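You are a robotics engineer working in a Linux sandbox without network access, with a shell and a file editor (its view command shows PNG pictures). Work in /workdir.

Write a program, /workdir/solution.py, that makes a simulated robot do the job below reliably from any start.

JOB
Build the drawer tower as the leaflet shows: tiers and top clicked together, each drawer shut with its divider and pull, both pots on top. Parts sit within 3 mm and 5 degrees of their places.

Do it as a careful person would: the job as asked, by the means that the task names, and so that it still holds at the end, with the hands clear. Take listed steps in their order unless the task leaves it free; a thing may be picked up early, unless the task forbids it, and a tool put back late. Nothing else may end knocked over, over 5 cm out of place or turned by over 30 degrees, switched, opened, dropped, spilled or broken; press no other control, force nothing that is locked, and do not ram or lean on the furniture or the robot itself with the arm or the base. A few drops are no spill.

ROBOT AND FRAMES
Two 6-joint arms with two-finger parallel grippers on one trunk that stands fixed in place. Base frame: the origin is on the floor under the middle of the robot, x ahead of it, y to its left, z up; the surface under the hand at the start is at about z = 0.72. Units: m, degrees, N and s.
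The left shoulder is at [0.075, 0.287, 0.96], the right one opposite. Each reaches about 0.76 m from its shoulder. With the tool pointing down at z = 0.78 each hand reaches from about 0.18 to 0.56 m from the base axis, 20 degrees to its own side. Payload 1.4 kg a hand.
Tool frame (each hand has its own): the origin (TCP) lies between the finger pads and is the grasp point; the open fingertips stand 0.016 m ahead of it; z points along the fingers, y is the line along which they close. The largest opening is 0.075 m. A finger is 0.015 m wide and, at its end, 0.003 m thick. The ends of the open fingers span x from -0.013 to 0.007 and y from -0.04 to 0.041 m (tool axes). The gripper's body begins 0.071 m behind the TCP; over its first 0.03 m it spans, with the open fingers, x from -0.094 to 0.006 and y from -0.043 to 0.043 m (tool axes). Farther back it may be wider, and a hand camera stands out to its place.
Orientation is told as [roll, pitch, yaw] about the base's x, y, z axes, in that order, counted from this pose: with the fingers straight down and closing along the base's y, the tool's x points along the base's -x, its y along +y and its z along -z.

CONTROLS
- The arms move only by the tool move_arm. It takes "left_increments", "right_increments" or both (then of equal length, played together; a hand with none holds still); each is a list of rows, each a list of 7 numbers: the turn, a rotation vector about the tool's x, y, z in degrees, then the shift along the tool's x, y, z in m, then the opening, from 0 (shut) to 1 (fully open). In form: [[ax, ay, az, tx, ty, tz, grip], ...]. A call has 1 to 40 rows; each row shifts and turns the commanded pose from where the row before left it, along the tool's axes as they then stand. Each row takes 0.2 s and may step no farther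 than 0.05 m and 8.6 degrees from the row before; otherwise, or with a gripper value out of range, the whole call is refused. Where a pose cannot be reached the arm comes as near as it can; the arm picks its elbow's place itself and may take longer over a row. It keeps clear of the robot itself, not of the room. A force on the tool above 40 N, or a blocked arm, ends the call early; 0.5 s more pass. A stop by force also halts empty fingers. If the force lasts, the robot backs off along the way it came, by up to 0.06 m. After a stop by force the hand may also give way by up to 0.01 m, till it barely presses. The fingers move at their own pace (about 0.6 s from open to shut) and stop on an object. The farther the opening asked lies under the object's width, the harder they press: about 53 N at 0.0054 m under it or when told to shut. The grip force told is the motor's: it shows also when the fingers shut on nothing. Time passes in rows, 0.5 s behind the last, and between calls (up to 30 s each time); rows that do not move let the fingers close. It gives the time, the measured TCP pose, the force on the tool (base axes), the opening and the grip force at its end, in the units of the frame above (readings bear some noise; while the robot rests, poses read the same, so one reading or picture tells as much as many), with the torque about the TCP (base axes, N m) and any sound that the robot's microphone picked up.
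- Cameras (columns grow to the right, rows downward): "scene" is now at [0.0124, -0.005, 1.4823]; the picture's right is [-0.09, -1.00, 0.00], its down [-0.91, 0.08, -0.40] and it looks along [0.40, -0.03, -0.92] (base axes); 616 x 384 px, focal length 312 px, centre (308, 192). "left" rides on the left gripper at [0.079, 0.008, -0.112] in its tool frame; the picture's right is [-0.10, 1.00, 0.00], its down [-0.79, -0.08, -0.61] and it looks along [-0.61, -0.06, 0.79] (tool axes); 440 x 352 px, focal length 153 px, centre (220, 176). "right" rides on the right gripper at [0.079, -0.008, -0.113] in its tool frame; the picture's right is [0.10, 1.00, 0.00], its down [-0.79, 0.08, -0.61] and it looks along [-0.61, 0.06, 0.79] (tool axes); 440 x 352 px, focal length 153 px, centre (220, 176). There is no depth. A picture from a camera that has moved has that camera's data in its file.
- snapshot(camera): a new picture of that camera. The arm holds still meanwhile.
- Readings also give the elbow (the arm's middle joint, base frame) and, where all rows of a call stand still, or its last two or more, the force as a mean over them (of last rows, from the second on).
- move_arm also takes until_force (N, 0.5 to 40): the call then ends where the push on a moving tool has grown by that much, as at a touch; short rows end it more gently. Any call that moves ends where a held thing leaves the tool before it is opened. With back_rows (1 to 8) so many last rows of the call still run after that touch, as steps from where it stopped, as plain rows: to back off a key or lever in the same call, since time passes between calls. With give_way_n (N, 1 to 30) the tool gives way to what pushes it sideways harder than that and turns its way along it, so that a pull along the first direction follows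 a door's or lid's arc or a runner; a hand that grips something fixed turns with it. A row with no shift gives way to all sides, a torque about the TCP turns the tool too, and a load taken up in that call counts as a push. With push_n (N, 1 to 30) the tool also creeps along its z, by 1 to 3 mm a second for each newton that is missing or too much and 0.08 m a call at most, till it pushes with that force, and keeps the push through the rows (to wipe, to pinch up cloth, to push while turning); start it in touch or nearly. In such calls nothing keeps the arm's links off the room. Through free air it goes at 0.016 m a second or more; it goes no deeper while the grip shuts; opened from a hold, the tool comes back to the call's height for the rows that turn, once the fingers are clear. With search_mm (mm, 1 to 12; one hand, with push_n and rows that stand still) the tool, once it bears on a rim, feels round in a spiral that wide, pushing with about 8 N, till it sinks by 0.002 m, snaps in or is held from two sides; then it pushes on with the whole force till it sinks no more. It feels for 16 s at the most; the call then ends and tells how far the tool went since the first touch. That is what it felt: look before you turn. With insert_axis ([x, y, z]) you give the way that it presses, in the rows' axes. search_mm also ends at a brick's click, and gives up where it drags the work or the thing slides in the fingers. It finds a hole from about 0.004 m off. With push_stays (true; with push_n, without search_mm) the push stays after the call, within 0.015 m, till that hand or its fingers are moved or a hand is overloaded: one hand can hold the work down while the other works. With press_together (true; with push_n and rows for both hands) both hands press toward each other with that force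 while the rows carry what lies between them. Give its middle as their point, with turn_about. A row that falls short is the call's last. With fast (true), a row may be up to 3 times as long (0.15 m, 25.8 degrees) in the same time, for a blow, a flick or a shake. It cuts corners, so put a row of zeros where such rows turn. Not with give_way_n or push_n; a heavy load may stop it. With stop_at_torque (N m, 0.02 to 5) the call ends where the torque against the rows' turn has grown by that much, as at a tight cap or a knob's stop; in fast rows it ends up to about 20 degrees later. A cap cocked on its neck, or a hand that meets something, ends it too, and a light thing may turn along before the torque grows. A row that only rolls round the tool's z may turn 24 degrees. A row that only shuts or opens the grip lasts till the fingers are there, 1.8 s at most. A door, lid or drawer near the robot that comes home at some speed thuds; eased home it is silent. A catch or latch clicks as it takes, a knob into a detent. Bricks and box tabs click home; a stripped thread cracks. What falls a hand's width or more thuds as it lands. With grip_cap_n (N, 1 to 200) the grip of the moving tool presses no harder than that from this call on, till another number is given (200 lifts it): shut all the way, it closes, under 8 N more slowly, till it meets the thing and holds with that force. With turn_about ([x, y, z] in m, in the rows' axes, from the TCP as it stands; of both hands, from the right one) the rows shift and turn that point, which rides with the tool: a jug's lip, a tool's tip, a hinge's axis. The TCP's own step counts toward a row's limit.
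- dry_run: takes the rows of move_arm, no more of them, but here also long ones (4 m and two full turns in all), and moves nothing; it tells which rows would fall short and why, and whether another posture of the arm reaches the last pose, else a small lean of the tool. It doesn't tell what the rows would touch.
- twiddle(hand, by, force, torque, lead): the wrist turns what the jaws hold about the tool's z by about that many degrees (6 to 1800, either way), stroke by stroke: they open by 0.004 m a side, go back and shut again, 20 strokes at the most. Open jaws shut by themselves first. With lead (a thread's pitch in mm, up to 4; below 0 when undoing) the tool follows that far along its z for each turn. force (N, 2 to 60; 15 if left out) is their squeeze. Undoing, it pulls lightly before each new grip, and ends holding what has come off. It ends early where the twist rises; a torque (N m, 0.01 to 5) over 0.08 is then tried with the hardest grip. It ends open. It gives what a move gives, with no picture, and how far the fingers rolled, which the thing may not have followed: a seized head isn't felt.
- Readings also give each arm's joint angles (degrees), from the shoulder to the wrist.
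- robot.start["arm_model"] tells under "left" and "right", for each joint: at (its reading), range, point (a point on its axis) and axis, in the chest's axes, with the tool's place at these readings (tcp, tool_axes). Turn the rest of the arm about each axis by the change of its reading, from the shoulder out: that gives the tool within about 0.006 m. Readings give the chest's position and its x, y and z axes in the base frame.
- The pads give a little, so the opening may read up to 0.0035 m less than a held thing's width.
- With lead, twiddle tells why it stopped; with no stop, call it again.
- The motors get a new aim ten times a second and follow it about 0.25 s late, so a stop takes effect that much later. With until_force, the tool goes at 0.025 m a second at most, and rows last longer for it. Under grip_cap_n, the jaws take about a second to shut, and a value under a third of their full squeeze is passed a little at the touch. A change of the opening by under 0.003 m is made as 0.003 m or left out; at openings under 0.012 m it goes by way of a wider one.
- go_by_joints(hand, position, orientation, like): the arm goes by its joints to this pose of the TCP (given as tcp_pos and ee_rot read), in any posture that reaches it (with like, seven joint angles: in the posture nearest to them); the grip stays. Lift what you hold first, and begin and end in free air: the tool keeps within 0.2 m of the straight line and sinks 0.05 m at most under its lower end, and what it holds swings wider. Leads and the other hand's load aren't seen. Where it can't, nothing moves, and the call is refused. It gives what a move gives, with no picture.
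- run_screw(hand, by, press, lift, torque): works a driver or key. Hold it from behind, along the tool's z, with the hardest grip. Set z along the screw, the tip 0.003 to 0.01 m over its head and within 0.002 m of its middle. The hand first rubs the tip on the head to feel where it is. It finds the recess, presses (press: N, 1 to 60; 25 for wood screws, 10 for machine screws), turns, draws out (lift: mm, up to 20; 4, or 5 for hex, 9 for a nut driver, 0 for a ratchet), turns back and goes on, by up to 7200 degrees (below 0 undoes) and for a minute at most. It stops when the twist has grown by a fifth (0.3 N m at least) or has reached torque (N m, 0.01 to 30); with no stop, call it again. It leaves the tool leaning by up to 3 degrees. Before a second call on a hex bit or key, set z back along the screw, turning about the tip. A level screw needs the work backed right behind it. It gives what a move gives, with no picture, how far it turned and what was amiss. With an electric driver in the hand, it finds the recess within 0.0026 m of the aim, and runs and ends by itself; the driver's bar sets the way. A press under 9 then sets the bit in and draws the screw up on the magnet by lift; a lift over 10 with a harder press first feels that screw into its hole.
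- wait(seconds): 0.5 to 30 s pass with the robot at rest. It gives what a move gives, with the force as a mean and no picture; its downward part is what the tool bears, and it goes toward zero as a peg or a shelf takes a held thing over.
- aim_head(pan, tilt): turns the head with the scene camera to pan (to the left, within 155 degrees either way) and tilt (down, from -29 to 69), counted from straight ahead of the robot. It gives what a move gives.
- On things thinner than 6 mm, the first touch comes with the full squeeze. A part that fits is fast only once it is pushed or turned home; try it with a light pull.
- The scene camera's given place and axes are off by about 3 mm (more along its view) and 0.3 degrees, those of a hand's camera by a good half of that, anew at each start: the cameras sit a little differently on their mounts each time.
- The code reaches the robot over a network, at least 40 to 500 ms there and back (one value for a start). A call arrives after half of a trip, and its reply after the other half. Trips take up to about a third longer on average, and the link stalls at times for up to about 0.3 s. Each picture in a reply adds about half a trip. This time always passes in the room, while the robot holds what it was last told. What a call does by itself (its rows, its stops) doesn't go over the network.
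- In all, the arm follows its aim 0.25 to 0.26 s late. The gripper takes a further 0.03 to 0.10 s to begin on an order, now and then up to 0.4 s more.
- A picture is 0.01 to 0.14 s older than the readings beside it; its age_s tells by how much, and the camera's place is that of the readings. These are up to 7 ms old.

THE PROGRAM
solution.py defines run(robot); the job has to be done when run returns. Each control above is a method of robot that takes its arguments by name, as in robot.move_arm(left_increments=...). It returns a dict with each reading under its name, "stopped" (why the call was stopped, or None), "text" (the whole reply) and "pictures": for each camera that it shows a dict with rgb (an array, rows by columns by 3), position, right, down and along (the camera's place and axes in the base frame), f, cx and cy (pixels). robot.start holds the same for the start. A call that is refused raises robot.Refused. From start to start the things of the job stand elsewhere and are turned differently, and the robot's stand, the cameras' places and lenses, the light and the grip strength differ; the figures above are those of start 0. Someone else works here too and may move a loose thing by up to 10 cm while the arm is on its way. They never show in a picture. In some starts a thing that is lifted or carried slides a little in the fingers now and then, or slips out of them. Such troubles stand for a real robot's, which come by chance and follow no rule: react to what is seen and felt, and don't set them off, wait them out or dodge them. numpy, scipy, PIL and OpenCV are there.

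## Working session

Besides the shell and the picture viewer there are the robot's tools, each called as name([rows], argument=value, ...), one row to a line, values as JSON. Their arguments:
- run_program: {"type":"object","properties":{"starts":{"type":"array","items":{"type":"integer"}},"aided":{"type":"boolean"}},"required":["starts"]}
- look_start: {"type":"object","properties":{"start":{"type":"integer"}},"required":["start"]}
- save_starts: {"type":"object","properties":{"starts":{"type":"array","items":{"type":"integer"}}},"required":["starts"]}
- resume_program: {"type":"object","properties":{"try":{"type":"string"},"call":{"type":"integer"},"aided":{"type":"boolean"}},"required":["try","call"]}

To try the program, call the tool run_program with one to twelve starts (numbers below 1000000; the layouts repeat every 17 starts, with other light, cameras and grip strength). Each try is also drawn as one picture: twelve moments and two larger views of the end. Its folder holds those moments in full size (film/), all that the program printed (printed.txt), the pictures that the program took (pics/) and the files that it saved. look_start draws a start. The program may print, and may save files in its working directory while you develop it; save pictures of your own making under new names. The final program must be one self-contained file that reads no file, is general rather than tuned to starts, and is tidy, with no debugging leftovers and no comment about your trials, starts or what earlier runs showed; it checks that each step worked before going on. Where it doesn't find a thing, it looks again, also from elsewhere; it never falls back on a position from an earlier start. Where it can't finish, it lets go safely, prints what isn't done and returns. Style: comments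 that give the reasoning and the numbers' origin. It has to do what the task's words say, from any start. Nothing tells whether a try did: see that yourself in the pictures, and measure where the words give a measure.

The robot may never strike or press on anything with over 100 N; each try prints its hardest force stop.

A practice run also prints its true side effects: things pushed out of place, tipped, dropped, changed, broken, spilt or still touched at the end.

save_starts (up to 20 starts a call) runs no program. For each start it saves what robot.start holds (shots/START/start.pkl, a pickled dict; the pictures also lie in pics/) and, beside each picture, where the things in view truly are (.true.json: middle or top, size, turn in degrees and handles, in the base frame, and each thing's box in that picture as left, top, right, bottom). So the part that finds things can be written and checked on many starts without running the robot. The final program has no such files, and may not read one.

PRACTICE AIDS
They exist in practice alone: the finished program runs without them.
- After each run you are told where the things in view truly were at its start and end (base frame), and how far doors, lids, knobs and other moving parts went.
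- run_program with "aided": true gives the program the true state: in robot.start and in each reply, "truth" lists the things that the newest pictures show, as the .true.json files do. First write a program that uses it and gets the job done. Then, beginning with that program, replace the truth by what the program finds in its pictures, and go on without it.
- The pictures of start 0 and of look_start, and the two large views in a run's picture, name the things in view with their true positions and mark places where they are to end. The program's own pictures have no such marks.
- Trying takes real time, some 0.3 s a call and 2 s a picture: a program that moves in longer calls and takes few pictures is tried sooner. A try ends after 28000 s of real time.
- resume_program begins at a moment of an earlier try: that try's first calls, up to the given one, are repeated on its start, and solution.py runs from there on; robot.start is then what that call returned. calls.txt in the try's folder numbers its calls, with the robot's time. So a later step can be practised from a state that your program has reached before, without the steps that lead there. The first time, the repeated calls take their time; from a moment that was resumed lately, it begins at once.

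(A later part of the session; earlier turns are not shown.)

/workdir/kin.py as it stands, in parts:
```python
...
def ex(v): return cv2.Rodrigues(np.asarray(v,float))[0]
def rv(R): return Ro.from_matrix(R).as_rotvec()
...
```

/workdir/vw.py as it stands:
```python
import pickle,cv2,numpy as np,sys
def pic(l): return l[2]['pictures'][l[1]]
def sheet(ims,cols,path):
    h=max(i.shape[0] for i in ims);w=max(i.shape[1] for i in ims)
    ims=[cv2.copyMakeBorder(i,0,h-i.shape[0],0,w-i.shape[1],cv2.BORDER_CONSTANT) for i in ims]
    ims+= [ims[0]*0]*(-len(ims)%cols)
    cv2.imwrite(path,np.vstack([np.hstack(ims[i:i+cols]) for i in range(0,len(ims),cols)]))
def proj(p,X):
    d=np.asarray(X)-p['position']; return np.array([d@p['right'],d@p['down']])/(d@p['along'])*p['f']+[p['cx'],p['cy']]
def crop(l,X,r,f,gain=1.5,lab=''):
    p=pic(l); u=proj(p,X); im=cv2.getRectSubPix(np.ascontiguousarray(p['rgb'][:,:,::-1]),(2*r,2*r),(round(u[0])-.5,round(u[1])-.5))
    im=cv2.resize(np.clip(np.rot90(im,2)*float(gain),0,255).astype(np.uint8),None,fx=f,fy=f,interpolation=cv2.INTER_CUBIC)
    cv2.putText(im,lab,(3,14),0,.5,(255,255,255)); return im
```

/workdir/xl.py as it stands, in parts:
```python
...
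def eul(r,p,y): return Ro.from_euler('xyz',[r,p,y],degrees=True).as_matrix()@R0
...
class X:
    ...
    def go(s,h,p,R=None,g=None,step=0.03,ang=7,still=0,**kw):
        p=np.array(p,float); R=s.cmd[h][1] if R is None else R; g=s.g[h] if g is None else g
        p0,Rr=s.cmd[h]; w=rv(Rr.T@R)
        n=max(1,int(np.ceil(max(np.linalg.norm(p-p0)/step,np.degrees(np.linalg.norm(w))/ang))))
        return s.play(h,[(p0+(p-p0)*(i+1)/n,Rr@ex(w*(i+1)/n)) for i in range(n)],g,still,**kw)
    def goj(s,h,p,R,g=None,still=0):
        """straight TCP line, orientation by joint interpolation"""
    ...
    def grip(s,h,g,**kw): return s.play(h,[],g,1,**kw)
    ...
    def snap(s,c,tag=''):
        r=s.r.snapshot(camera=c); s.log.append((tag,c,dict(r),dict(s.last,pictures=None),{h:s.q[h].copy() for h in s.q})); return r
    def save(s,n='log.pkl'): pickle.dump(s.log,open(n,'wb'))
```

View /workdir/v/a.png

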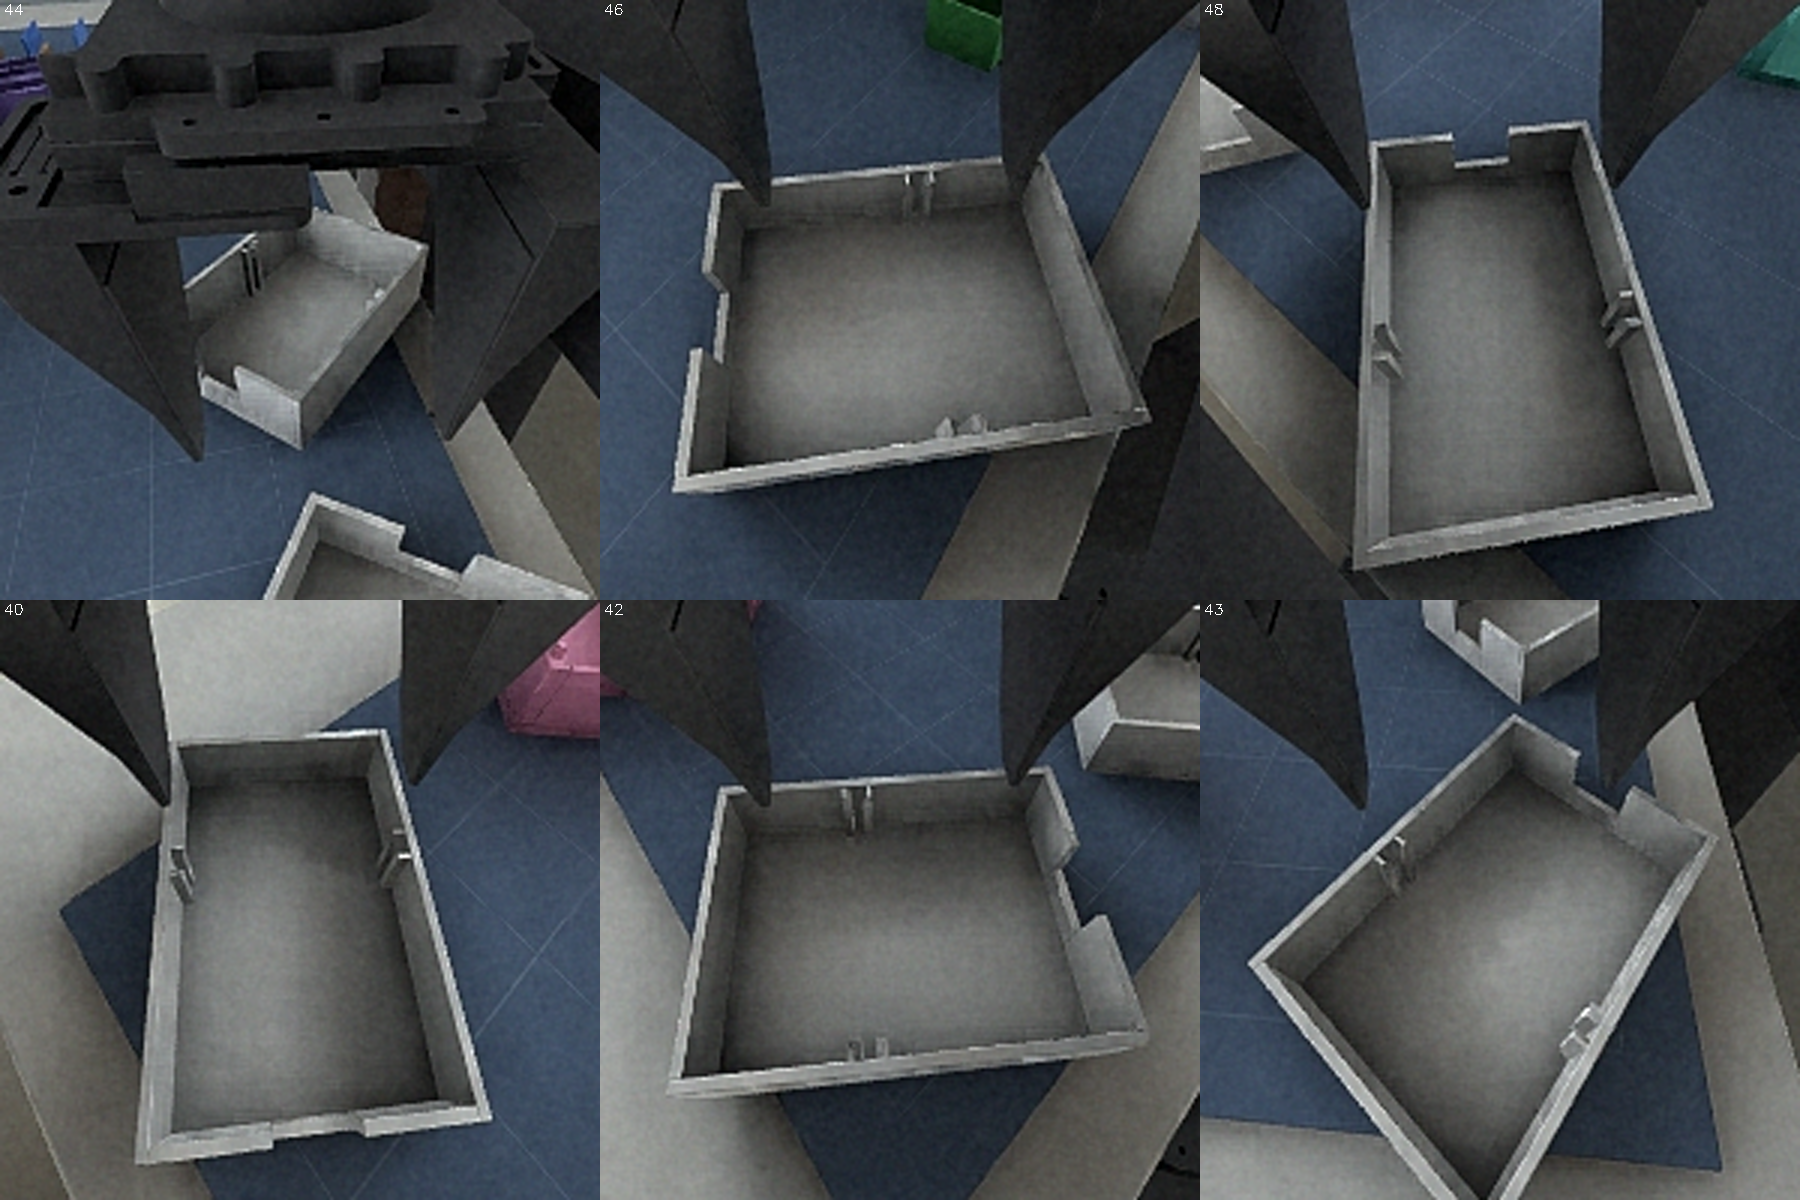

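View /workdir/v/b.png

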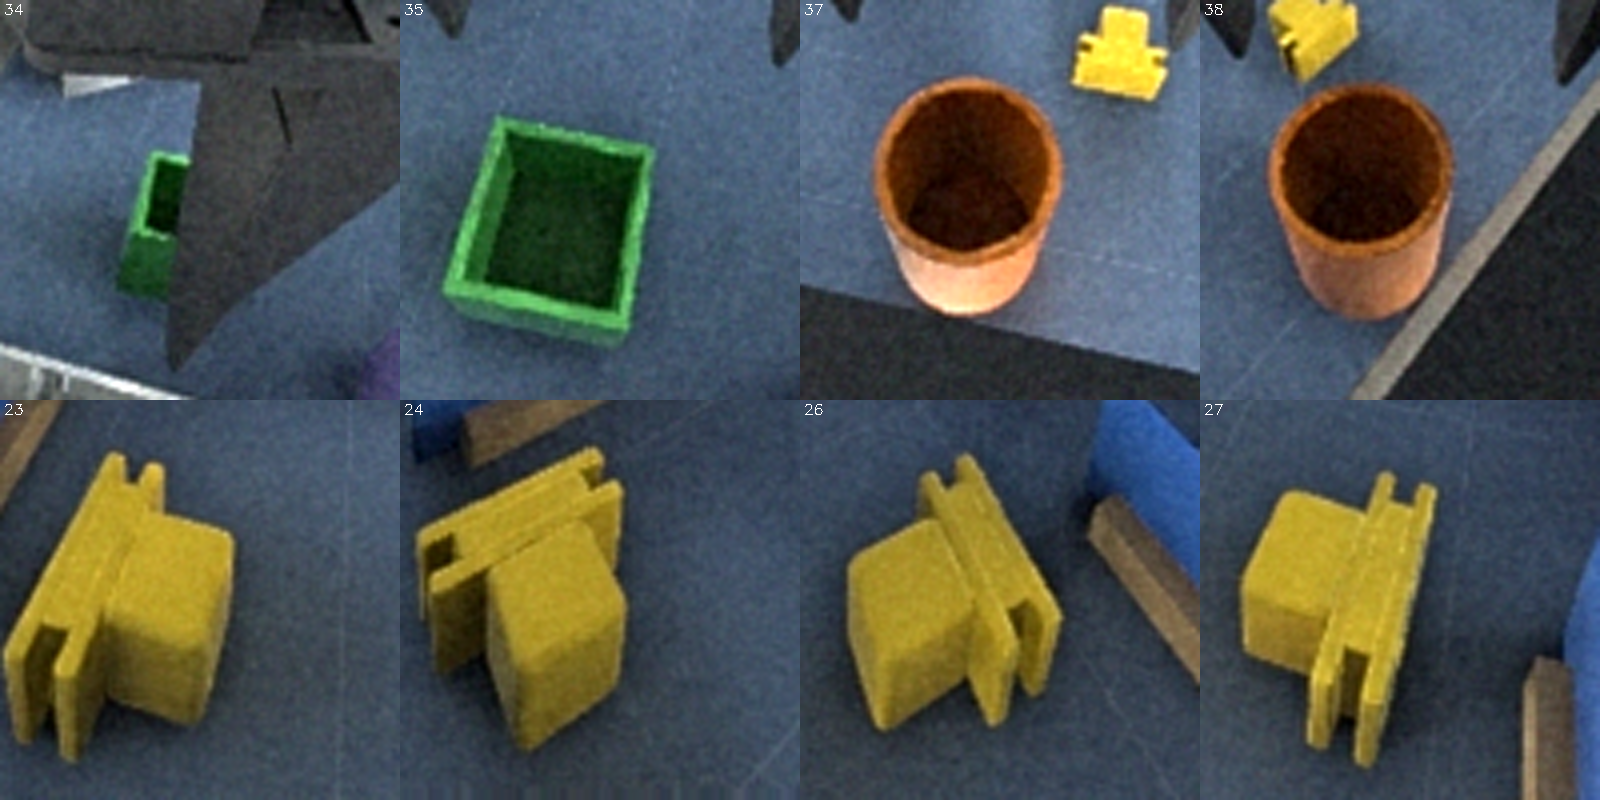

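```bash
cd /workdir
python3 - <<'E'
import pickle,json,cv2,numpy as np
from vw import proj
np.set_printoptions(precision=2,suppress=True,linewidth=180)
def Rz(a): a=np.radians(a); return np.array([[np.cos(a),-np.sin(a),0],[np.sin(a),np.cos(a),0],[0,0,1]])
for s in range(17):
    d=pickle.load(open(f'shots/{s}/start.pkl','rb')); p=d['pictures']['scene']; T=json.load(open(f'shots/{s}/pics/000_scene.true.json'))['things']
    im=p['rgb'].astype(np.float32)
    out=[]
    tiers=sorted([t for t in T if t['name']=='drawer tier'],key=lambda t:t['centre'][1])
    def col(t,f=0.3,z=None):
        pts=np.array([[a,b,0] for a in np.linspace(-f,f,9) for b in np.linspace(-f,f,9)])*t['size']@Rz(t['yaw']).T+t['centre']
        if z: pts[:,2]=z
        u=np.array([proj(p,x) for x in pts]).astype(int); u=u[(u[:,0]<616)&(u[:,0]>=0)]
        return np.median(im[u[:,1],u[:,0]],0).astype(int)
    g=lambda n:[t for t in T if t['name']==n]
    print(s,'board',col(g('work board')[0],.45),'pur',col(tiers[0]),[str(col(t)) for t in tiers[1:]],'dr',col(g('small drawer')[0]),'pull',col(g('drawer pull')[0]),'div',col(g('drawer divider')[0],z=.751) if g('drawer divider') else '','cup',col(g('pen cup')[0]),'pot',col(g('clip pot')[0]))
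L=pickle.load(open('runs/005_start0/log.pkl','rb'))
a=L[2][2]['pictures']['right']['rgb']; print(a[100,150:185].T)
a=L[48][2]['pictures']['left']['rgb']; print(a[90,160:190].T)
E
```

```text
0 board [33 41 52] pur [37 30 56] ['[23 24 25]', '[102  61  81]'] dr [69 69 69] pull [89 76 22] div [35 50 69] cup [56 31 12] pot [ 3 15  3]
1 board [43 51 69] pur [42 38 70] ['[26 35 38]', '[96 53 76]'] dr [73 79 81] pull [106  96  33] div [31 45 87] cup [45 19  4] pot [ 3 16  4]
2 board [35 40 49] pur [35 30 52] ['[29 64 59]', '[91 50 64]'] dr [66 67 64] pull [63 56 14] div [17 33 59] cup [55 28  7] pot [ 3 14  3]
3 board [38 43 57] pur [43 39 69] ['[26 37 38]', '[33 35 38]'] dr [78 81 84] pull [94 83 32] div [15 31 61] cup [53 24  8] pot [ 4 18  5]
4 board [43 52 66] pur [53 48 83] ['[32 72 69]', '[32 34 34]'] dr [90 95 93] pull [123 108  33] div [30 32 33] cup [50 33 14] pot [ 4 20  5]
5 board [40 45 65] pur [47 43 84] ['[30 47 50]', '[91 49 75]'] dr [76 82 85] pull [111 102  41] div [35 38 42] cup [35 13  1] pot [ 3 20  5]
6 board [34 40 47] pur [38 31 50] ['[23 49 42]', '[25 22 22]'] dr [68 66 59] pull [89 75 23] div [24 23 21] cup [58 28  7] pot [ 4 15  3]
7 board [34 43 59] pur [39 35 65] ['[25 64 65]', '[118  77 111]'] dr [ 92  99 105] pull [80 71 24] div [18 21 33] cup [21  6  0] pot [ 3 17  4]
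8 board [42 50 61] pur [35 30 53] ['[23 37 38]', '[160 104 140]'] dr [124 128 131] pull [121 105  29] div [ 9 23 46] cup [64 34 10] pot [ 4 29  4]
9 board [31 39 52] pur [36 32 59] ['[24 34 34]', '[31 32 34]'] dr [71 73 76] pull [87 78 29] div [16 33 63] cup [42 19  5] pot [ 2 10  1]
10 board [34 41 55] pur [37 32 59] ['[25 34 35]', '[97 56 76]'] dr [71 74 76] pull [85 74 25] div [15 33 64] cup [59 34 17] pot [ 3 14  3]
11 board [43 52 67] pur [50 43 75] ['[30 44 45]', '[64 52 57]'] dr [106 110 110] pull [76 69 21] div [13 27 53] cup [54 29 11] pot [ 3 15  2]
12 board [49 61 70] pur [69 58 98] ['[41 51 49]', '[27 27 27]'] dr [130 131 124] pull [130 110  32] div [42 58 96] cup [49 16  3] pot [ 5 24  4]
13 board [42 49 66] pur [47 41 72] ['[32 45 44]', '[117  64  85]'] dr [121 125 124] pull [141 123  41] div [31 32 39] cup [45 13  1] pot [ 3 23  4]
14 board [43 48 60] pur [47 38 66] ['[32 61 58]', '[43 33 36]'] dr [73 70 69] pull [104  86  30] div [49 64 90] cup [37 11  1] pot [ 3 15  2]
15 board [37 44 53] pur [37 31 53] ['[24 35 35]', '[84 45 60]'] dr [89 90 89] pull [103  87  26] div [32 47 74] cup [71 39 13] pot [ 2 15  2]
16 board [38 48 62] pur [46 44 77] ['[32 68 66]', '[33 30 34]'] dr [87 94 96] pull [22 25 27] div [28 31 34] cup [54 32 14] pot [ 4 18  5]
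[[37 35 40 40 37 35 40 37 37 39 38 37 31 36 38 35 33 31 27 24 23 36 65 64 61 64 59 62 65 65 63 62 63 59 60]
 [45 42 48 49 46 45 50 45 47 47 47 45 39 42 46 44 42 41 39 33 32 37 60 59 54 56 51 54 56 56 51 52 55 54 53]
 [58 55 59 60 62 61 62 56 55 61 59 57 53 56 57 54 52 52 47 44 43 58 91 94 92 94 89 92 92 92 90 93 94 90 91]]
[[131 147  81  71  76  72  76  70  70  62  54  54  64  40  21  28  34  36  43  48  49  52  49  52  51  52  56  58  61  59]
 [135 149  82  73  78  73  78  72  72  63  55  57  66  41  21  28  33  37  42  48  48  54  51  55  51  49  55  56  58  57]
 [133 146  82  72  75  73  77  69  71  62  54  54  64  40  18  27  34  38  43  48  47  50  48  52  51  50  53  54  57  59]]
```

```bash
cd /workdir; cat > geo.py <<'E'
"""dev: parametric multi-view geometry fit"""
import numpy as np, cv2, pickle, itertools
from scipy.optimize import least_squares
from kin import ex, rv
def Rz(a): return ex([0,0,np.radians(a)])
def mirror(bs): return bs+[(-b[1],-b[0])+tuple(b[2:]) for b in bs]
def tier(d):
    W,D=52,62
    return mirror([(d['xi'],W,-D,D,d['fl'],d['h'])])+[(-W,W,-D,D,0,d['fl']),(-d['xi'],d['xi'],d['yb'],D,d['fl'],d['hb'])]
def drawer(d):
    W,D,t,h,f=d['W'],59.5,d['t'],d['h'],d['fl']
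    return mirror([(W-t,W,-D,D,f,h),(d['nw'],W-t,-D,-D+d['tf'],f,h),(d['rx'],W-t,d['r0'],d['r1'],f,d['rh']),(d['rx'],W-t,d['r2'],d['r3'],f,d['rh'])])+[(-W,W,-D,D,0,f),(-W+t,W-t,D-t,D,f,h),(-d['nw'],d['nw'],-D,-D+d['tf'],f,d['nz'])]
def pull(d):
    return [(-15,15,d['y3'],d['y4'],0,d['h']),(-d['nw'],d['nw'],d['y2'],d['y3'],d['nz'],d['h']),(-15,15,d['y1'],d['y2'],0,d['h']),(-d['kw'],d['kw'],-12,d['y1'],0,d['kh'])]
def top(d):
    W,D,t,h,f=52,62,d['t'],d['h'],d['fl']; x,y,a,b,k=d['sx'],d['sy'],d['so'],d['si'],d['sh']
    return mirror([(W-t,W,-D,D,f,h)])+[(-W,W,-D,D,0,f),(-W+t,W-t,D-t,D,f,h),(-W+t,W-t,-D,-D+t,f,h),(x-a,x-b,y-a,y+a,f,k),(x+b,x+a,y-a,y+a,f,k),(x-b,x+b,y-a,y-b,f,k),(x-b,x+b,y+b,y+a,f,k)]
def samples(B,sp):
    B=np.array(B,float).reshape(-1,3,2); out=[];seen=set()
    for bi,b in enumerate(B):
        for ax in range(3):
            u,v=[i for i in range(3) if i!=ax]; n=max(1,int((b[ax,1]-b[ax,0])/sp))
            for i,j in itertools.product((0,1),(0,1)):
                for f in (np.arange(n)+.5)/n:
                    p=np.zeros(3);p[ax]=b[ax,0]+f*(b[ax,1]-b[ax,0]);p[u]=b[u,i];p[v]=b[v,j]
                    occ=0
                    for a,c in itertools.product((-.05,.05),(-.05,.05)):
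                        q=p.copy();q[u]+=a;q[v]+=c; occ+=((q>B[:,:,0])&(q<B[:,:,1])).all(1).any()
                    if occ==1: out.append((bi,ax,u,v,i,j,f))
    return out
def pts(B,S):
    B=np.array(B,float).reshape(-1,3,2); S=np.array(S); bi,ax,u,v,i,j=S[:,:6].T.astype(int); f=S[:,6]; P=np.zeros((len(S),3)); r=np.arange(len(S))
    P[r,ax]=B[bi,ax,0]*(1-f)+B[bi,ax,1]*f;P[r,u]=B[bi,u,i];P[r,v]=B[bi,v,j]; return P,np.eye(3)[ax]
def visible(B,P,c):
    B=np.array(B,float).reshape(-1,3,2); d=(c-P)[:,None]; 
    t0=(B[None,:,:,0]+.03-P[:,None])/d;t1=(B[None,:,:,1]-.03-P[:,None])/d
    return ~((np.minimum(t0,t1).max(2)<np.maximum(t0,t1).min(2))&(np.maximum(t0,t1).min(2)>0)).any(1)
def project(p,R,t,P):
    X=P@R.T+t; return X[:,:2]/X[:,2:]*p['f']+[p['cx']-.5,p['cy']-.5]
def samp(im,uv): return cv2.remap(im,uv[...,0].astype(np.float32),uv[...,1].astype(np.float32),cv2.INTER_CUBIC,borderMode=cv2.BORDER_REPLICATE)
def measure(p,R,t,B,S,rng):
    P,T=pts(B,S); u=project(p,R,t,P); tt=project(p,R,t,P+.1*T)-u; ln=np.linalg.norm(tt,axis=1); tt/=ln[:,None]; n=tt[:,::-1]*[1,-1]
    ok=visible(B,P,-R.T@t)&(u>4).all(1)&(u[:,0]<p['cx']*2-4)&(u[:,1]<p['cy']-6)&(ln>0.03)
    im=p['rgb'].astype(np.float32); s=np.arange(-rng-.75,rng+.76,.25)
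    pr=sum(samp(im,u[:,None]+s[None,:,None]*n[:,None]+k*tt[:,None]) for k in(-1.5,-.5,.5,1.5))/4
    g=np.linalg.norm(pr[:,4:]-pr[:,:-4],axis=2); s=s[2:-2]
    pk=(g[:,1:-1]>g[:,:-2])&(g[:,1:-1]>=g[:,2:]); sc=pk*np.minimum(g[:,1:-1],40)*np.exp(-.5*(s[1:-1]/(rng*.6))**2); k=sc.argmax(1)+1; r=np.arange(len(k))
    a,b,c=g[r,k-1],g[r,k],g[r,k+1]; off=s[k]+.25*.5*(a-c)/np.minimum(a-2*b+c,-1e-6)
    ok&=(sc.max(1)>0)&(b>7)
    return ok,u+off[:,None]*n,n,np.minimum(b/20,1)
def coarse(p,R,t,B,S,rad=16):
    P,T=pts(B,S); v=visible(B,P,-R.T@t); P,T=P[v],T[v]
    im=cv2.GaussianBlur(p['rgb'].astype(np.float32),(0,0),1); gx=cv2.Sobel(im,-1,1,0)/8; gy=cv2.Sobel(im,-1,0,1)/8; best=(-1,)
    for roll in np.radians([-6,-4,-2,0,2,4,6]):
      for sc in (.97,1,1.03):
        E=ex(t/np.linalg.norm(t)*roll); R1=E@R; t1=t*sc
        u=project(p,R1,t1,P); tt=project(p,R1,t1,P+.1*T)-u; tt/=np.linalg.norm(tt,axis=1)[:,None]
        d=np.array(list(itertools.product(range(-rad,rad+1),repeat=2))); U=np.round(u[None]+d[:,None]).astype(int); x=U[...,0].clip(0,im.shape[1]-1);y=U[...,1].clip(0,im.shape[0]-1)
        s=np.minimum(np.linalg.norm(gx[y,x]*tt[:,1,None]-gy[y,x]*tt[:,0,None],axis=2),8).mean(1); k=s.argmax()
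        if s[k]>best[0]: best=(s[k],R1,t1,u+d[k])
    _,R,t,u=best
    r=least_squares(lambda x:np.r_[(project(p,ex(x[:3])@R,t+x[3:]*100,P)-u).ravel(),x[:3]*100],np.zeros(6)); return ex(r.x[:3])@R,t+r.x[3:]*100
def rel(p,c,yaw):
    C=np.array([p['right'],p['down'],p['along']]); U,_,V=np.linalg.svd(C); C=U@V
    return C@Rz(yaw),C@(np.array(c)-p['position'])*1e3
def fit(model,d,views,sp=2,free=None,rngs=(3,2,1.5,1.2,1,1)):
    d=dict(d); names=[k for k in d if free is None or k in free]; S=samples(model(d),sp); poses=[coarse(p,R,t,model(d),samples(model(d),sp*2)) for p,R,t in views]
    for it,rng in enumerate(rngs):
        M=[measure(v[0],R,t,model(d),S,rng) for v,(R,t) in zip(views,poses)]; nv=len(views); x0=np.array([d[k] for k in names])
        def res(x):
            P,_=pts(model({**d,**dict(zip(names,x0+x[6*nv:]))}),S)
            return np.concatenate([((project(v[0],ex(x[6*i:6*i+3]/100)@R,t+x[6*i+3:6*i+6],P[ok])-u[ok])*n[ok]).sum(1)*w[ok] for i,(v,(R,t),(ok,u,n,w)) in enumerate(zip(views,poses,M))]+[x[6*nv:]*(.3 if it else 30),x[:6*nv]*.01])
        r=least_squares(res,np.zeros(6*nv+len(names)),loss='cauchy',f_scale=rng*.25,max_nfev=12)
        poses=[(ex(r.x[6*i:6*i+3]/100)@R,t+r.x[6*i+3:6*i+6]) for i,(R,t) in enumerate(poses)]; d.update(zip(names,x0+r.x[6*nv:]))
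    print({k:round(float(v),2) for k,v in d.items()},'med res',np.median(np.abs(r.fun)).round(3),len(r.fun))
    return d,poses
def draw(p,R,t,B,f=4,r=None,gain=1.5,extra=None):
    P,T=pts(B,samples(B,1.5)); P=P[visible(B,P,-R.T@t)]
    if extra is not None: P=np.vstack([P,extra])
    u=project(p,R,t,P); lo=np.maximum(u.min(0)-6,0).astype(int); hi=(u.max(0)+7).astype(int)
    im=cv2.resize(np.clip(p['rgb'][lo[1]:hi[1],lo[0]:hi[0],::-1]*float(gain),0,255).astype(np.uint8),None,fx=f,fy=f,interpolation=cv2.INTER_CUBIC)
    for x,y in ((u-lo+.5)*f-.5).round().astype(int): cv2.circle(im,(int(x),int(y)),0,(0,0,255),-1)
    return np.ascontiguousarray(np.rot90(im,2))
E
python3 - <<'E'
from geo import *
from vw import pic,sheet
L=pickle.load(open('runs/005_start0/log.pkl','rb'))
def V(ids,c,yaw): return [(pic(L[i]),)+rel(pic(L[i]),c,yaw) for i in ids]
out={}
v=V([1,2,3,4,5],[.399,-.083,.726],-9); d,po=fit(tier,dict(xi=43.5,fl=3,h=45,hb=45,yb=58),v); out['tier']=(d,po)
ims=[draw(a[0],*b,tier(d),3) for a,b in zip(v,po)][1:4]
v=V([8,9,10,11,12],[.449,-.24,.726],-74); d,po=fit(top,dict(t=3,h=21,fl=7,sx=20,sy=-28,so=23,si=21,sh=12),v,rngs=(3,3,3,2,1.5,1.2,1,1)); out['top']=(d,po)
ims+=[draw(a[0],*b,top(d),3) for a,b in zip(v,po)][::2]
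sheet(ims,3,'v/a.png')
E
```

```text
{'xi': 42.85, 'fl': 8.53, 'h': 44.29, 'hb': 43.86, 'yb': 58.02} med res 0.102 1980
{'t': 3.34, 'h': -0.54, 'fl': 7.56, 'sx': 19.93, 'sy': -28.01, 'so': 23.0, 'si': 20.43, 'sh': -6.15} med res 0.0 49
```

View /workdir/v/a.png

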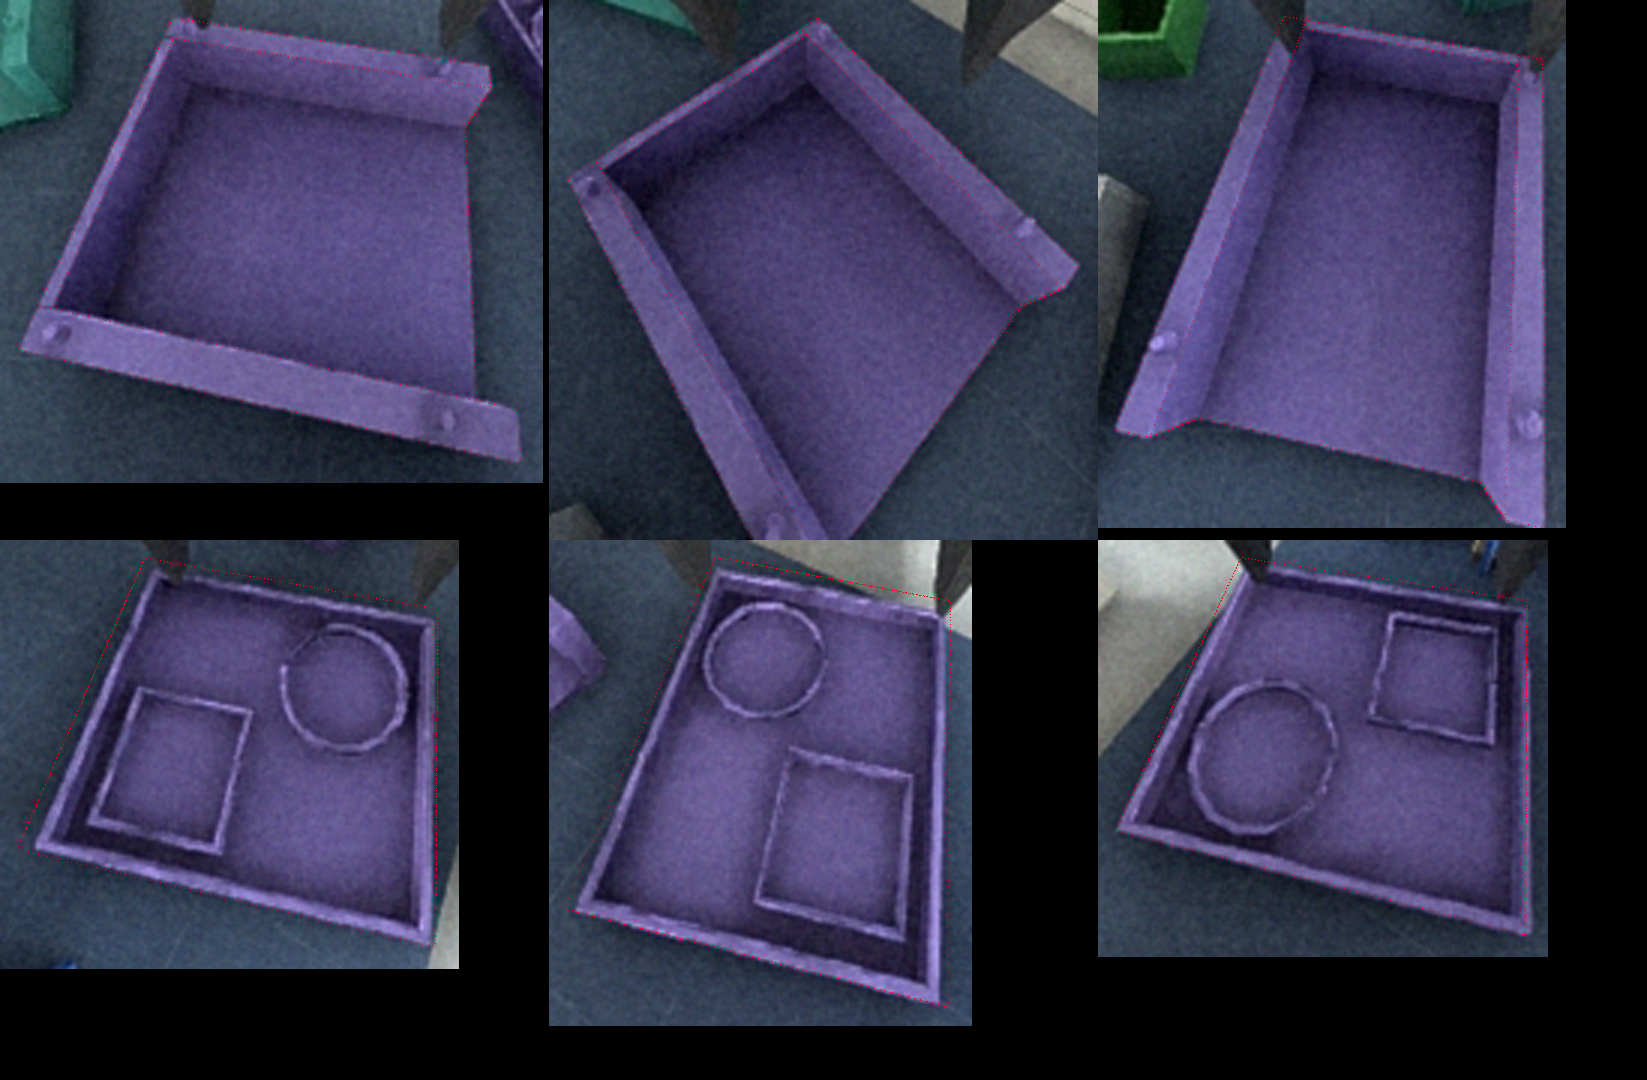

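```bash
cd /workdir; cat > g1.py <<'E'
from geo import *
from vw import pic,sheet
L=pickle.load(open('runs/005_start0/log.pkl','rb'))
def V(ids,c,yaw): return [(pic(L[i]),)+rel(pic(L[i]),c,yaw) for i in ids]
def rect(v,po,z,lim,res=.125):
    x,y=np.meshgrid(np.arange(lim[0],lim[1],res),np.arange(lim[3],lim[2],-res)); P=np.stack([x,y,x*0+z],-1).reshape(-1,3)
    im=np.mean([samp(a[0]['rgb'].astype(np.float32),project(a[0],*b,P).reshape(*x.shape,2)) for a,b in zip(v,po)],0)
    im=np.clip(im*200/np.percentile(im,99),0,255).astype(np.uint8)[:,:,::-1].copy()
    for g in range(-100,100,10):
        i=int(round((g-lim[0])/res)); j=int(round((lim[3]-g)/res))
        if 0<=i<im.shape[1]: im[::8,i]=(0,255,255); cv2.putText(im,str(g),(i+2,12),0,.4,(0,255,255))
        if 0<=j<im.shape[0]: im[j,::8]=(0,255,255); cv2.putText(im,str(g),(2,j-2),0,.4,(0,255,255))
    return im
if __name__=='__main__':
  out={}
  v=V([1,2,3,4,5],[.399,-.083,.726],-9); d,po=fit(tier,dict(xi=43,fl=9,h=45,hb=45,yb=58),v,free=['xi','fl','hb','yb']); out['tier']=(d,po,v)
  ims=[rect(v,po,49,(-56,56,-66,66),.16)]
  v=V([8,9,10,11,12],[.449,-.24,.726],-74); d,po=fit(top,dict(t=3,h=21,fl=9,sx=20,sy=-28,so=23,si=21,sh=13),v,free=['t','sx','sy','so','si','sh'],rngs=(3,3,3,2,1.5,1.2,1,1)); out['top']=(d,po,v)
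  ims+=[rect(v,po,d['sh'],(-56,56,-66,66),.16)]
  v=V([40,41,42,43],[.246,.327,.726],-35)+V([46,47,48],[.229,.146,.726],134)
  d,po=fit(drawer,dict(W=42.5,t=2.5,tf=2.5,h=35,fl=2,nw=11,nz=17,rx=36,r0=8,r1=10,r2=14,r3=16,rh=32),v,free=['t','tf','nw','nz','W']); out['drawer']=(d,po,v)
  ims+=[rect(v,po,33,(-46,46,-66,66),.16)]
  sheet(ims,3,'v/a.png'); pickle.dump(out,open('g1.pkl','wb'))
E
python3 g1.py
```

```text
{'xi': 42.85, 'fl': 9.16, 'h': 45.0, 'hb': 44.6, 'yb': 58.03} med res 0.101 1957
{'t': 3.43, 'h': 21.0, 'fl': 9.0, 'sx': 19.97, 'sy': -27.94, 'so': 23.01, 'si': 20.29, 'sh': 15.73} med res 0.16 3119
{'W': 42.29, 't': 2.94, 'tf': 3.05, 'h': 35.0, 'fl': 2.0, 'nw': 11.09, 'nz': 14.87, 'rx': 36.0, 'r0': 8.0, 'r1': 10.0, 'r2': 14.0, 'r3': 16.0, 'rh': 32.0} med res 0.141 3468
```

View /workdir/v/a.png

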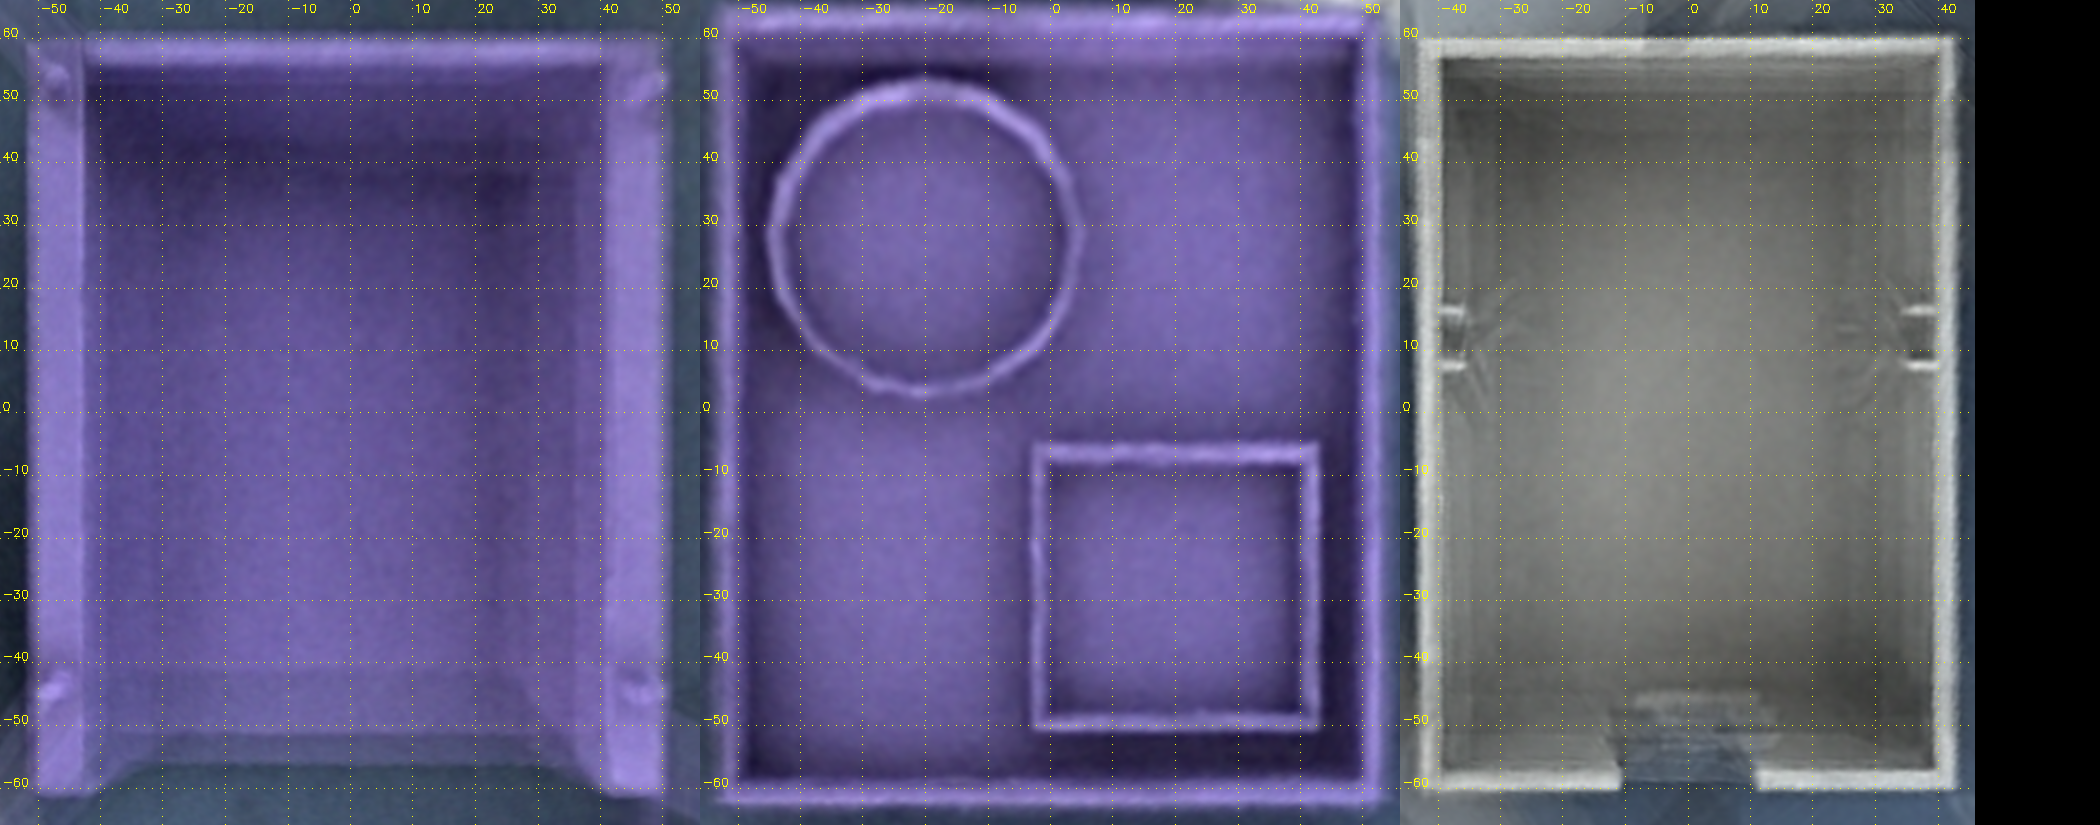

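```bash
cd /workdir; cat > g2.py <<'E'
from geo import *
from kin import *
from xl import eul,toeul
from vw import pic
L=pickle.load(open('runs/005_start0/log.pkl','rb')); out=pickle.load(open('g1.pkl','rb'))
st=pickle.load(open('shots/0/start.pkl','rb'))
sets=[('tier',[1,2,3,4,5],[[.399,-.083,.726,-9]]*5),('top',[8,9,10,11,12],[[.449,-.24,.726,-74]]*5),('drawer',[40,41,42,43,46,47,48],[[.246,.327,.726,-35]]*4+[[.229,.146,.726,134]]*3)]
for n,ids,cs in sets:
    for i,c,(R,t) in zip(ids,cs,out[n][1]):
        l=L[i]; h=l[1]; p=pic(l); C=np.array([p['right'],p['down'],p['along']]).T
        Ct=Rz(c[3])@R.T; pt=np.array(c[:3])-Ct@t/1e3
        E=Ct@C.T; tcp=np.array(l[3][h+'_tcp_pos']); tt=pt+E@(tcp-p['position']); Rt=eul(*l[3][h+'_ee_rot'])
        print(n,h,np.array(l[3][h+'_joint angles'])[J],'tcp err',((tt-tcp)*1e3).round(1),'rot base',np.degrees(rv(E)).round(1),'rot tool',(Rt.T@np.degrees(rv(E))).round(1))
E
python3 g2.py
cat > solution.py <<'E'
import sys; sys.path.insert(0,'/workdir')
from xl import *
def run(robot):
    x=X(robot)
    x.go('left',[0.3,0.3,0.95],eul(0,0,0))
    x.go('right',[0.35,-0.2,0.9],eul(0,0,0))
    def view(h,tag,c,top,yaws,pitch=0,d=0.03,clear=0.03):
        for y in yaws:
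            R=eul(0,pitch,y); f=np.array([np.cos(np.radians(y)),np.sin(np.radians(y)),0])
            p=np.array([c[0],c[1],top+clear])+d*f
            if x.goj(h,p,R,still=2): x.snap(h,tag)
    view('right','drawer',[0.251,-0.12],0.761,[94,70,115],d=0.075,pitch=-35,clear=0.04)
    x.goj('right',[0.35,-0.2,0.9],eul(0,0,0))
    view('right','tier',[0.399,-0.083],0.776,[-9,30,81],d=0.02,pitch=-45,clear=0.025)
    view('right','top',[0.449,-0.24],0.776,[60,16,-30],d=0.04,pitch=-40,clear=0.02)
    view('right','div',[0.428,-0.366],0.756,[-60,-30,0,30],d=0.05,pitch=-35,clear=0.02)
    x.goj('right',[0.35,-0.2,0.9],eul(0,0,0))
    # lift the purple tier by its right wall and show its underside
    c=np.array([0.399,-0.083,0]); u=np.array([np.cos(np.radians(-9)),np.sin(np.radians(-9)),0])
    p=c-0.0475*u; R=eul(0,0,81)
    x.quiet=False
    x.goj('right',p+[0,0,0.83],R,g=0.6); x.snap('right','pre')
    x.go('right',p+[0,0,0.762],R,step=0.015); x.snap('right','at')
    x.grip('right',0); x.snap('right','held')
    x.go('right',p+[0,0,0.92],R,step=0.02); x.snap('right','held')
    x.goj('right',[0.40,-0.08,1.0],eul(0,-80,81)); x.snap('right','held'); x.snap('scene')
    x.goj('right',[0.40,-0.06,1.0],eul(0,-90,90))
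    x.goj('left',[0.40,0.17,1.0],eul(0,-40,-90)); x.snap('left','under')
    x.goj('left',[0.43,0.10,0.98],eul(0,-40,-90)); x.snap('left','under')
    x.goj('left',[0.43,0.05,0.96],eul(0,-80,-90)); x.snap('left','under')
    x.goj('left',[0.43,0.03,1.05],eul(0,-80,-90)); x.snap('left','under')
    x.save()
E
```

```text
tier right [20.8 35.5 97.7 47.1 90.1 90.3] tcp err [-3.3  4.5  2.5] rot base [-2.2 -2.6  4.5] rot tool [-1.7 -3.  -4.5]
tier right [25.6 50.7 70.  58.9 90.  35. ] tcp err [0.6 1.1 1.1] rot base [-1.7 -2.7  4.2] rot tool [ 1.2 -2.9 -4.2]
tier right [31.9 55.8 60.7 63.2 89.9  2.3] tcp err [2.5 1.8 1.2] rot base [-1.3 -2.8  4.1] rot tool [ 2.5 -1.8 -4.1]
tier right [ 40.2  50.   72.4  58.1  90.  -40.5] tcp err [4.4 4.7 2.9] rot base [-0.6 -2.9  4.1] rot tool [ 3.   0.2 -4.1]
tier right [ 44.4  38.7  92.5  49.2  89.9 -80.4] tcp err [3.5 8.  4.5] rot base [-0.6 -3.3  4.2] rot tool [ 2.4  2.4 -4.2]
top right [ 19.6  35.7  99.   45.2  90.3 -86.5] tcp err [3.  6.1 4.6] rot base [-1.6 -2.4  4.9] rot tool [ 1.9  2.2 -4.9]
top right [ 16.3  45.7  80.5  53.5  90.2 -44.1] tcp err [2.9 4.4 2.6] rot base [-2.2 -2.3  5. ] rot tool [ 3.   0.8 -5. ]
top right [10.  51.2 70.5 58.2 90.2 -6.5] tcp err [0.1 2.2 1.5] rot base [-2.1 -2.6  4.9] rot tool [ 2.8 -1.9 -4.9]
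top right [ 3.  48.6 75.9 55.9 90.2 32.5] tcp err [-2.7  1.3  0.6] rot base [-2.3 -2.4  5.1] rot tool [ 0.8 -3.2 -5. ]
top right [-1.5 39.5 92.5 48.5 90.2 71.9] tcp err [-3.6  1.9  0.8] rot base [-1.8 -1.7  5.2] rot tool [-1.1 -2.2 -5.2]
drawer left [-21.3  11.7 139.6  28.7  89.8  34.5] tcp err [ 1.2 -0.  -0.2] rot base [-1.7 -1.9 -0.4] rot tool [2.5 0.3 0.4]
drawer left [ -9.2  14.8 135.6  29.3  89.8   1.6] tcp err [ 2.6 -0.4 -0.9] rot base [-1.7 -1.4 -0.4] rot tool [ 1.9 -1.   0.4]
drawer left [  3.3  13.1 138.4  28.7  89.8 -30.7] tcp err [ 2.3 -1.8 -1.6] rot base [-1.9 -1.  -0.4] rot tool [ 1.  -1.9  0.4]
drawer left [ 12.5   5.2 148.3  26.7  89.7 -66.7] tcp err [ 0.9 -6.1 -5.4] rot base [3.9 1.  0.4] rot tool [ 0.2  4.  -0.4]
drawer left [ 43.5  22.8 124.6  33.   90.1  -2.8] tcp err [ 0.1 -1.1 -2.7] rot base [-1.2  0.1 -1.3] rot tool [ 0.9 -0.8  1.3]
drawer left [ 32.6  20.4 128.3  32.   90.3  32.1] tcp err [ 0.8 -0.2 -1.6] rot base [-1.4  0.1 -1.4] rot tool [1.4 0.  1.4]
drawer left [ 25.3  13.  138.9  28.6  90.5  69. ] tcp err [-1.   1.5 -1.1] rot base [-2.7 -1.6 -1.4] rot tool [3.1 0.7 1.4]
```

run_program(starts=[0], aided=true)

```text
start 0: the program ran to its end; ended at 73 s after 50 calls; force stops 0; side effects: tower purple is still touched; picture: runs/006_start0/film.png
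truly, at the start (base frame, m): drawer tier middle [0.399, -0.083, 0.751], turned -9.0 degrees; drawer pull middle [0.336, -0.334, 0.736], turned -94.0 degrees; small drawer middle [0.229, 0.146, 0.743], turned 134.0 degrees; drawer divider middle [0.48, -0.366, 0.741], turned -90.0 degrees; drawer pull middle [0.273, -0.417, 0.736], turned 90.0 degrees; small drawer middle [0.251, -0.12, 0.743], turned -86.0 degrees; drawer divider middle [0.428, -0.366, 0.741], turned -90.0 degrees; drawer divider middle [0.376, -0.366, 0.741], turned -90.0 degrees; drawer pull middle [0.208, -0.275, 0.736], turned 106.0 degrees; small drawer middle [0.246, 0.327, 0.743], turned -35.0 degrees; pen cup middle [0.204, -0.377, 0.756], turned -73.0 degrees; clip pot middle [0.286, -0.001, 0.743], turned 94.0 degrees; drawer tier middle [0.467, 0.332, 0.751], turned 136.0 degrees; drawer tier middle [0.479, 0.089, 0.751], turned -70.0 degrees; top tray middle [0.449, -0.24, 0.736], turned -74.0 degrees; work board middle [0.356, -0.066, 0.727], turned -90.0 degrees
truly, at the end (base frame, m): drawer tier middle [0.448, -0.04, 0.995], turned -2.0 degrees; drawer pull middle [0.336, -0.334, 0.736], turned -94.0 degrees; small drawer middle [0.229, 0.146, 0.743], turned 134.0 degrees; drawer pull middle [0.273, -0.417, 0.736], turned 90.0 degrees; small drawer middle [0.251, -0.12, 0.743], turned -86.0 degrees; drawer divider middle [0.428, -0.366, 0.741], turned -90.0 degrees; drawer divider middle [0.376, -0.366, 0.741], turned -90.0 degrees; drawer pull middle [0.208, -0.275, 0.736], turned 106.0 degrees; small drawer middle [0.246, 0.327, 0.743], turned -35.0 degrees; pen cup middle [0.204, -0.377, 0.756], turned -73.0 degrees; clip pot middle [0.286, -0.001, 0.743], turned 94.0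 degrees; drawer tier middle [0.467, 0.332, 0.751], turned 136.0 degrees; drawer tier middle [0.479, 0.089, 0.751], turned -70.0 degrees; top tray middle [0.449, -0.24, 0.736], turned -74.0 degrees; work board middle [0.356, -0.066, 0.727], turned -90.0 degrees; drawer tower leaflet middle [0.673, -0.03, 0.853], turned -88.0 degrees
!! None ["right hand out of reach, approached as far as the arm can: row 7 (row 7: the arm would meet the robot's body; short by 0.004 m and 3.0 degrees)", "right joints allow a turn about the tool's z of: [190.0, 0.0]"]
right t=48.7 cmd [ 0.3521 -0.0756  0.83  ] [ 0.  0. 81.] err mm [-1.3 -0.7  1.4] deg [-0.3  0.6 -0. ] F [-3.5, -2.4, -0.5] w 0.0449 0.1 stop None
right t=50.7 cmd [ 0.3521 -0.0756  0.762 ] [ 0.  0. 81.] err mm [1.  1.8 2.7] deg [ 0.2 -0.   0.3] F [0.4, 0.0, 0.8] w 0.0449 0.1 stop None
right t=52.8 cmd [ 0.3521 -0.0756  0.762 ] [ 0.  0. 81.] err mm [0.2 0.9 1.1] deg [ 0.2 -0.   0.3] F [2.0, 1.5, -0.2] w 0.0086 52.9 stop None
right t=55.4 cmd [ 0.3521 -0.0756  0.92  ] [ 0.  0. 81.] err mm [-1.7 -2.  -5.5] deg [-0.6  0.8  0.3] F [-0.2, -0.6, -4.2] w 0.0086 53.3 stop None
right t=59.2 cmd [ 0.4  -0.08  1.  ] [  0. -80.  81.] err mm [-2.1  1.2 -3.4] deg [-0.6  1.4 -0. ] F [0.6, -0.3, 2.0] w 0.0086 53.3 stop None
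/workdir/xl.py:33: UserWarning: Gimbal lock detected. Setting third angle to zero since it is not possible to uniquely determine all angles.
  if not s.quiet: s.rep(h)
right t=62.0 cmd [ 0.4  -0.06  1.  ] [ 90. -90.   0.] err mm [-1.1  0.6 -4.9] deg [-0.3  1.8 -0.2] F [-1.5, -0.9, 0.2] w 0.0086 53.3 stop None
left t=65.1 cmd [0.4  0.17 1.  ] [  0. -40. -90.] err mm [ 1.   2.6 -0.8] deg [0.3 0.2 0.5] F [-4.9, -0.3, -2.5] w 0.0749 0.0 stop None
left t=66.8 cmd [0.43 0.1  0.98] [  0. -40. -90.] err mm [-1.2  2.3 -1.2] deg [-0.1  0.3  0.1] F [-5.1, 1.1, -2.3] w 0.0749 0.0 stop None
left t=70.2 cmd [0.43 0.05 0.96] [  0. -80. -90.] err mm [ 0.6 -1.5  2.1] deg [ 0.2 -0.4 -0. ] F [2.0, 0.2, 2.5] w 0.0749 0.1 stop None
left t=72.1 cmd [0.43 0.03 1.05] [  0. -80. -90.] err mm [ 1.   1.  -5.2] deg [-0.   0.3 -0.3] F [-0.2, 0.1, -1.8] w 0.0749 0.0 stop None
```

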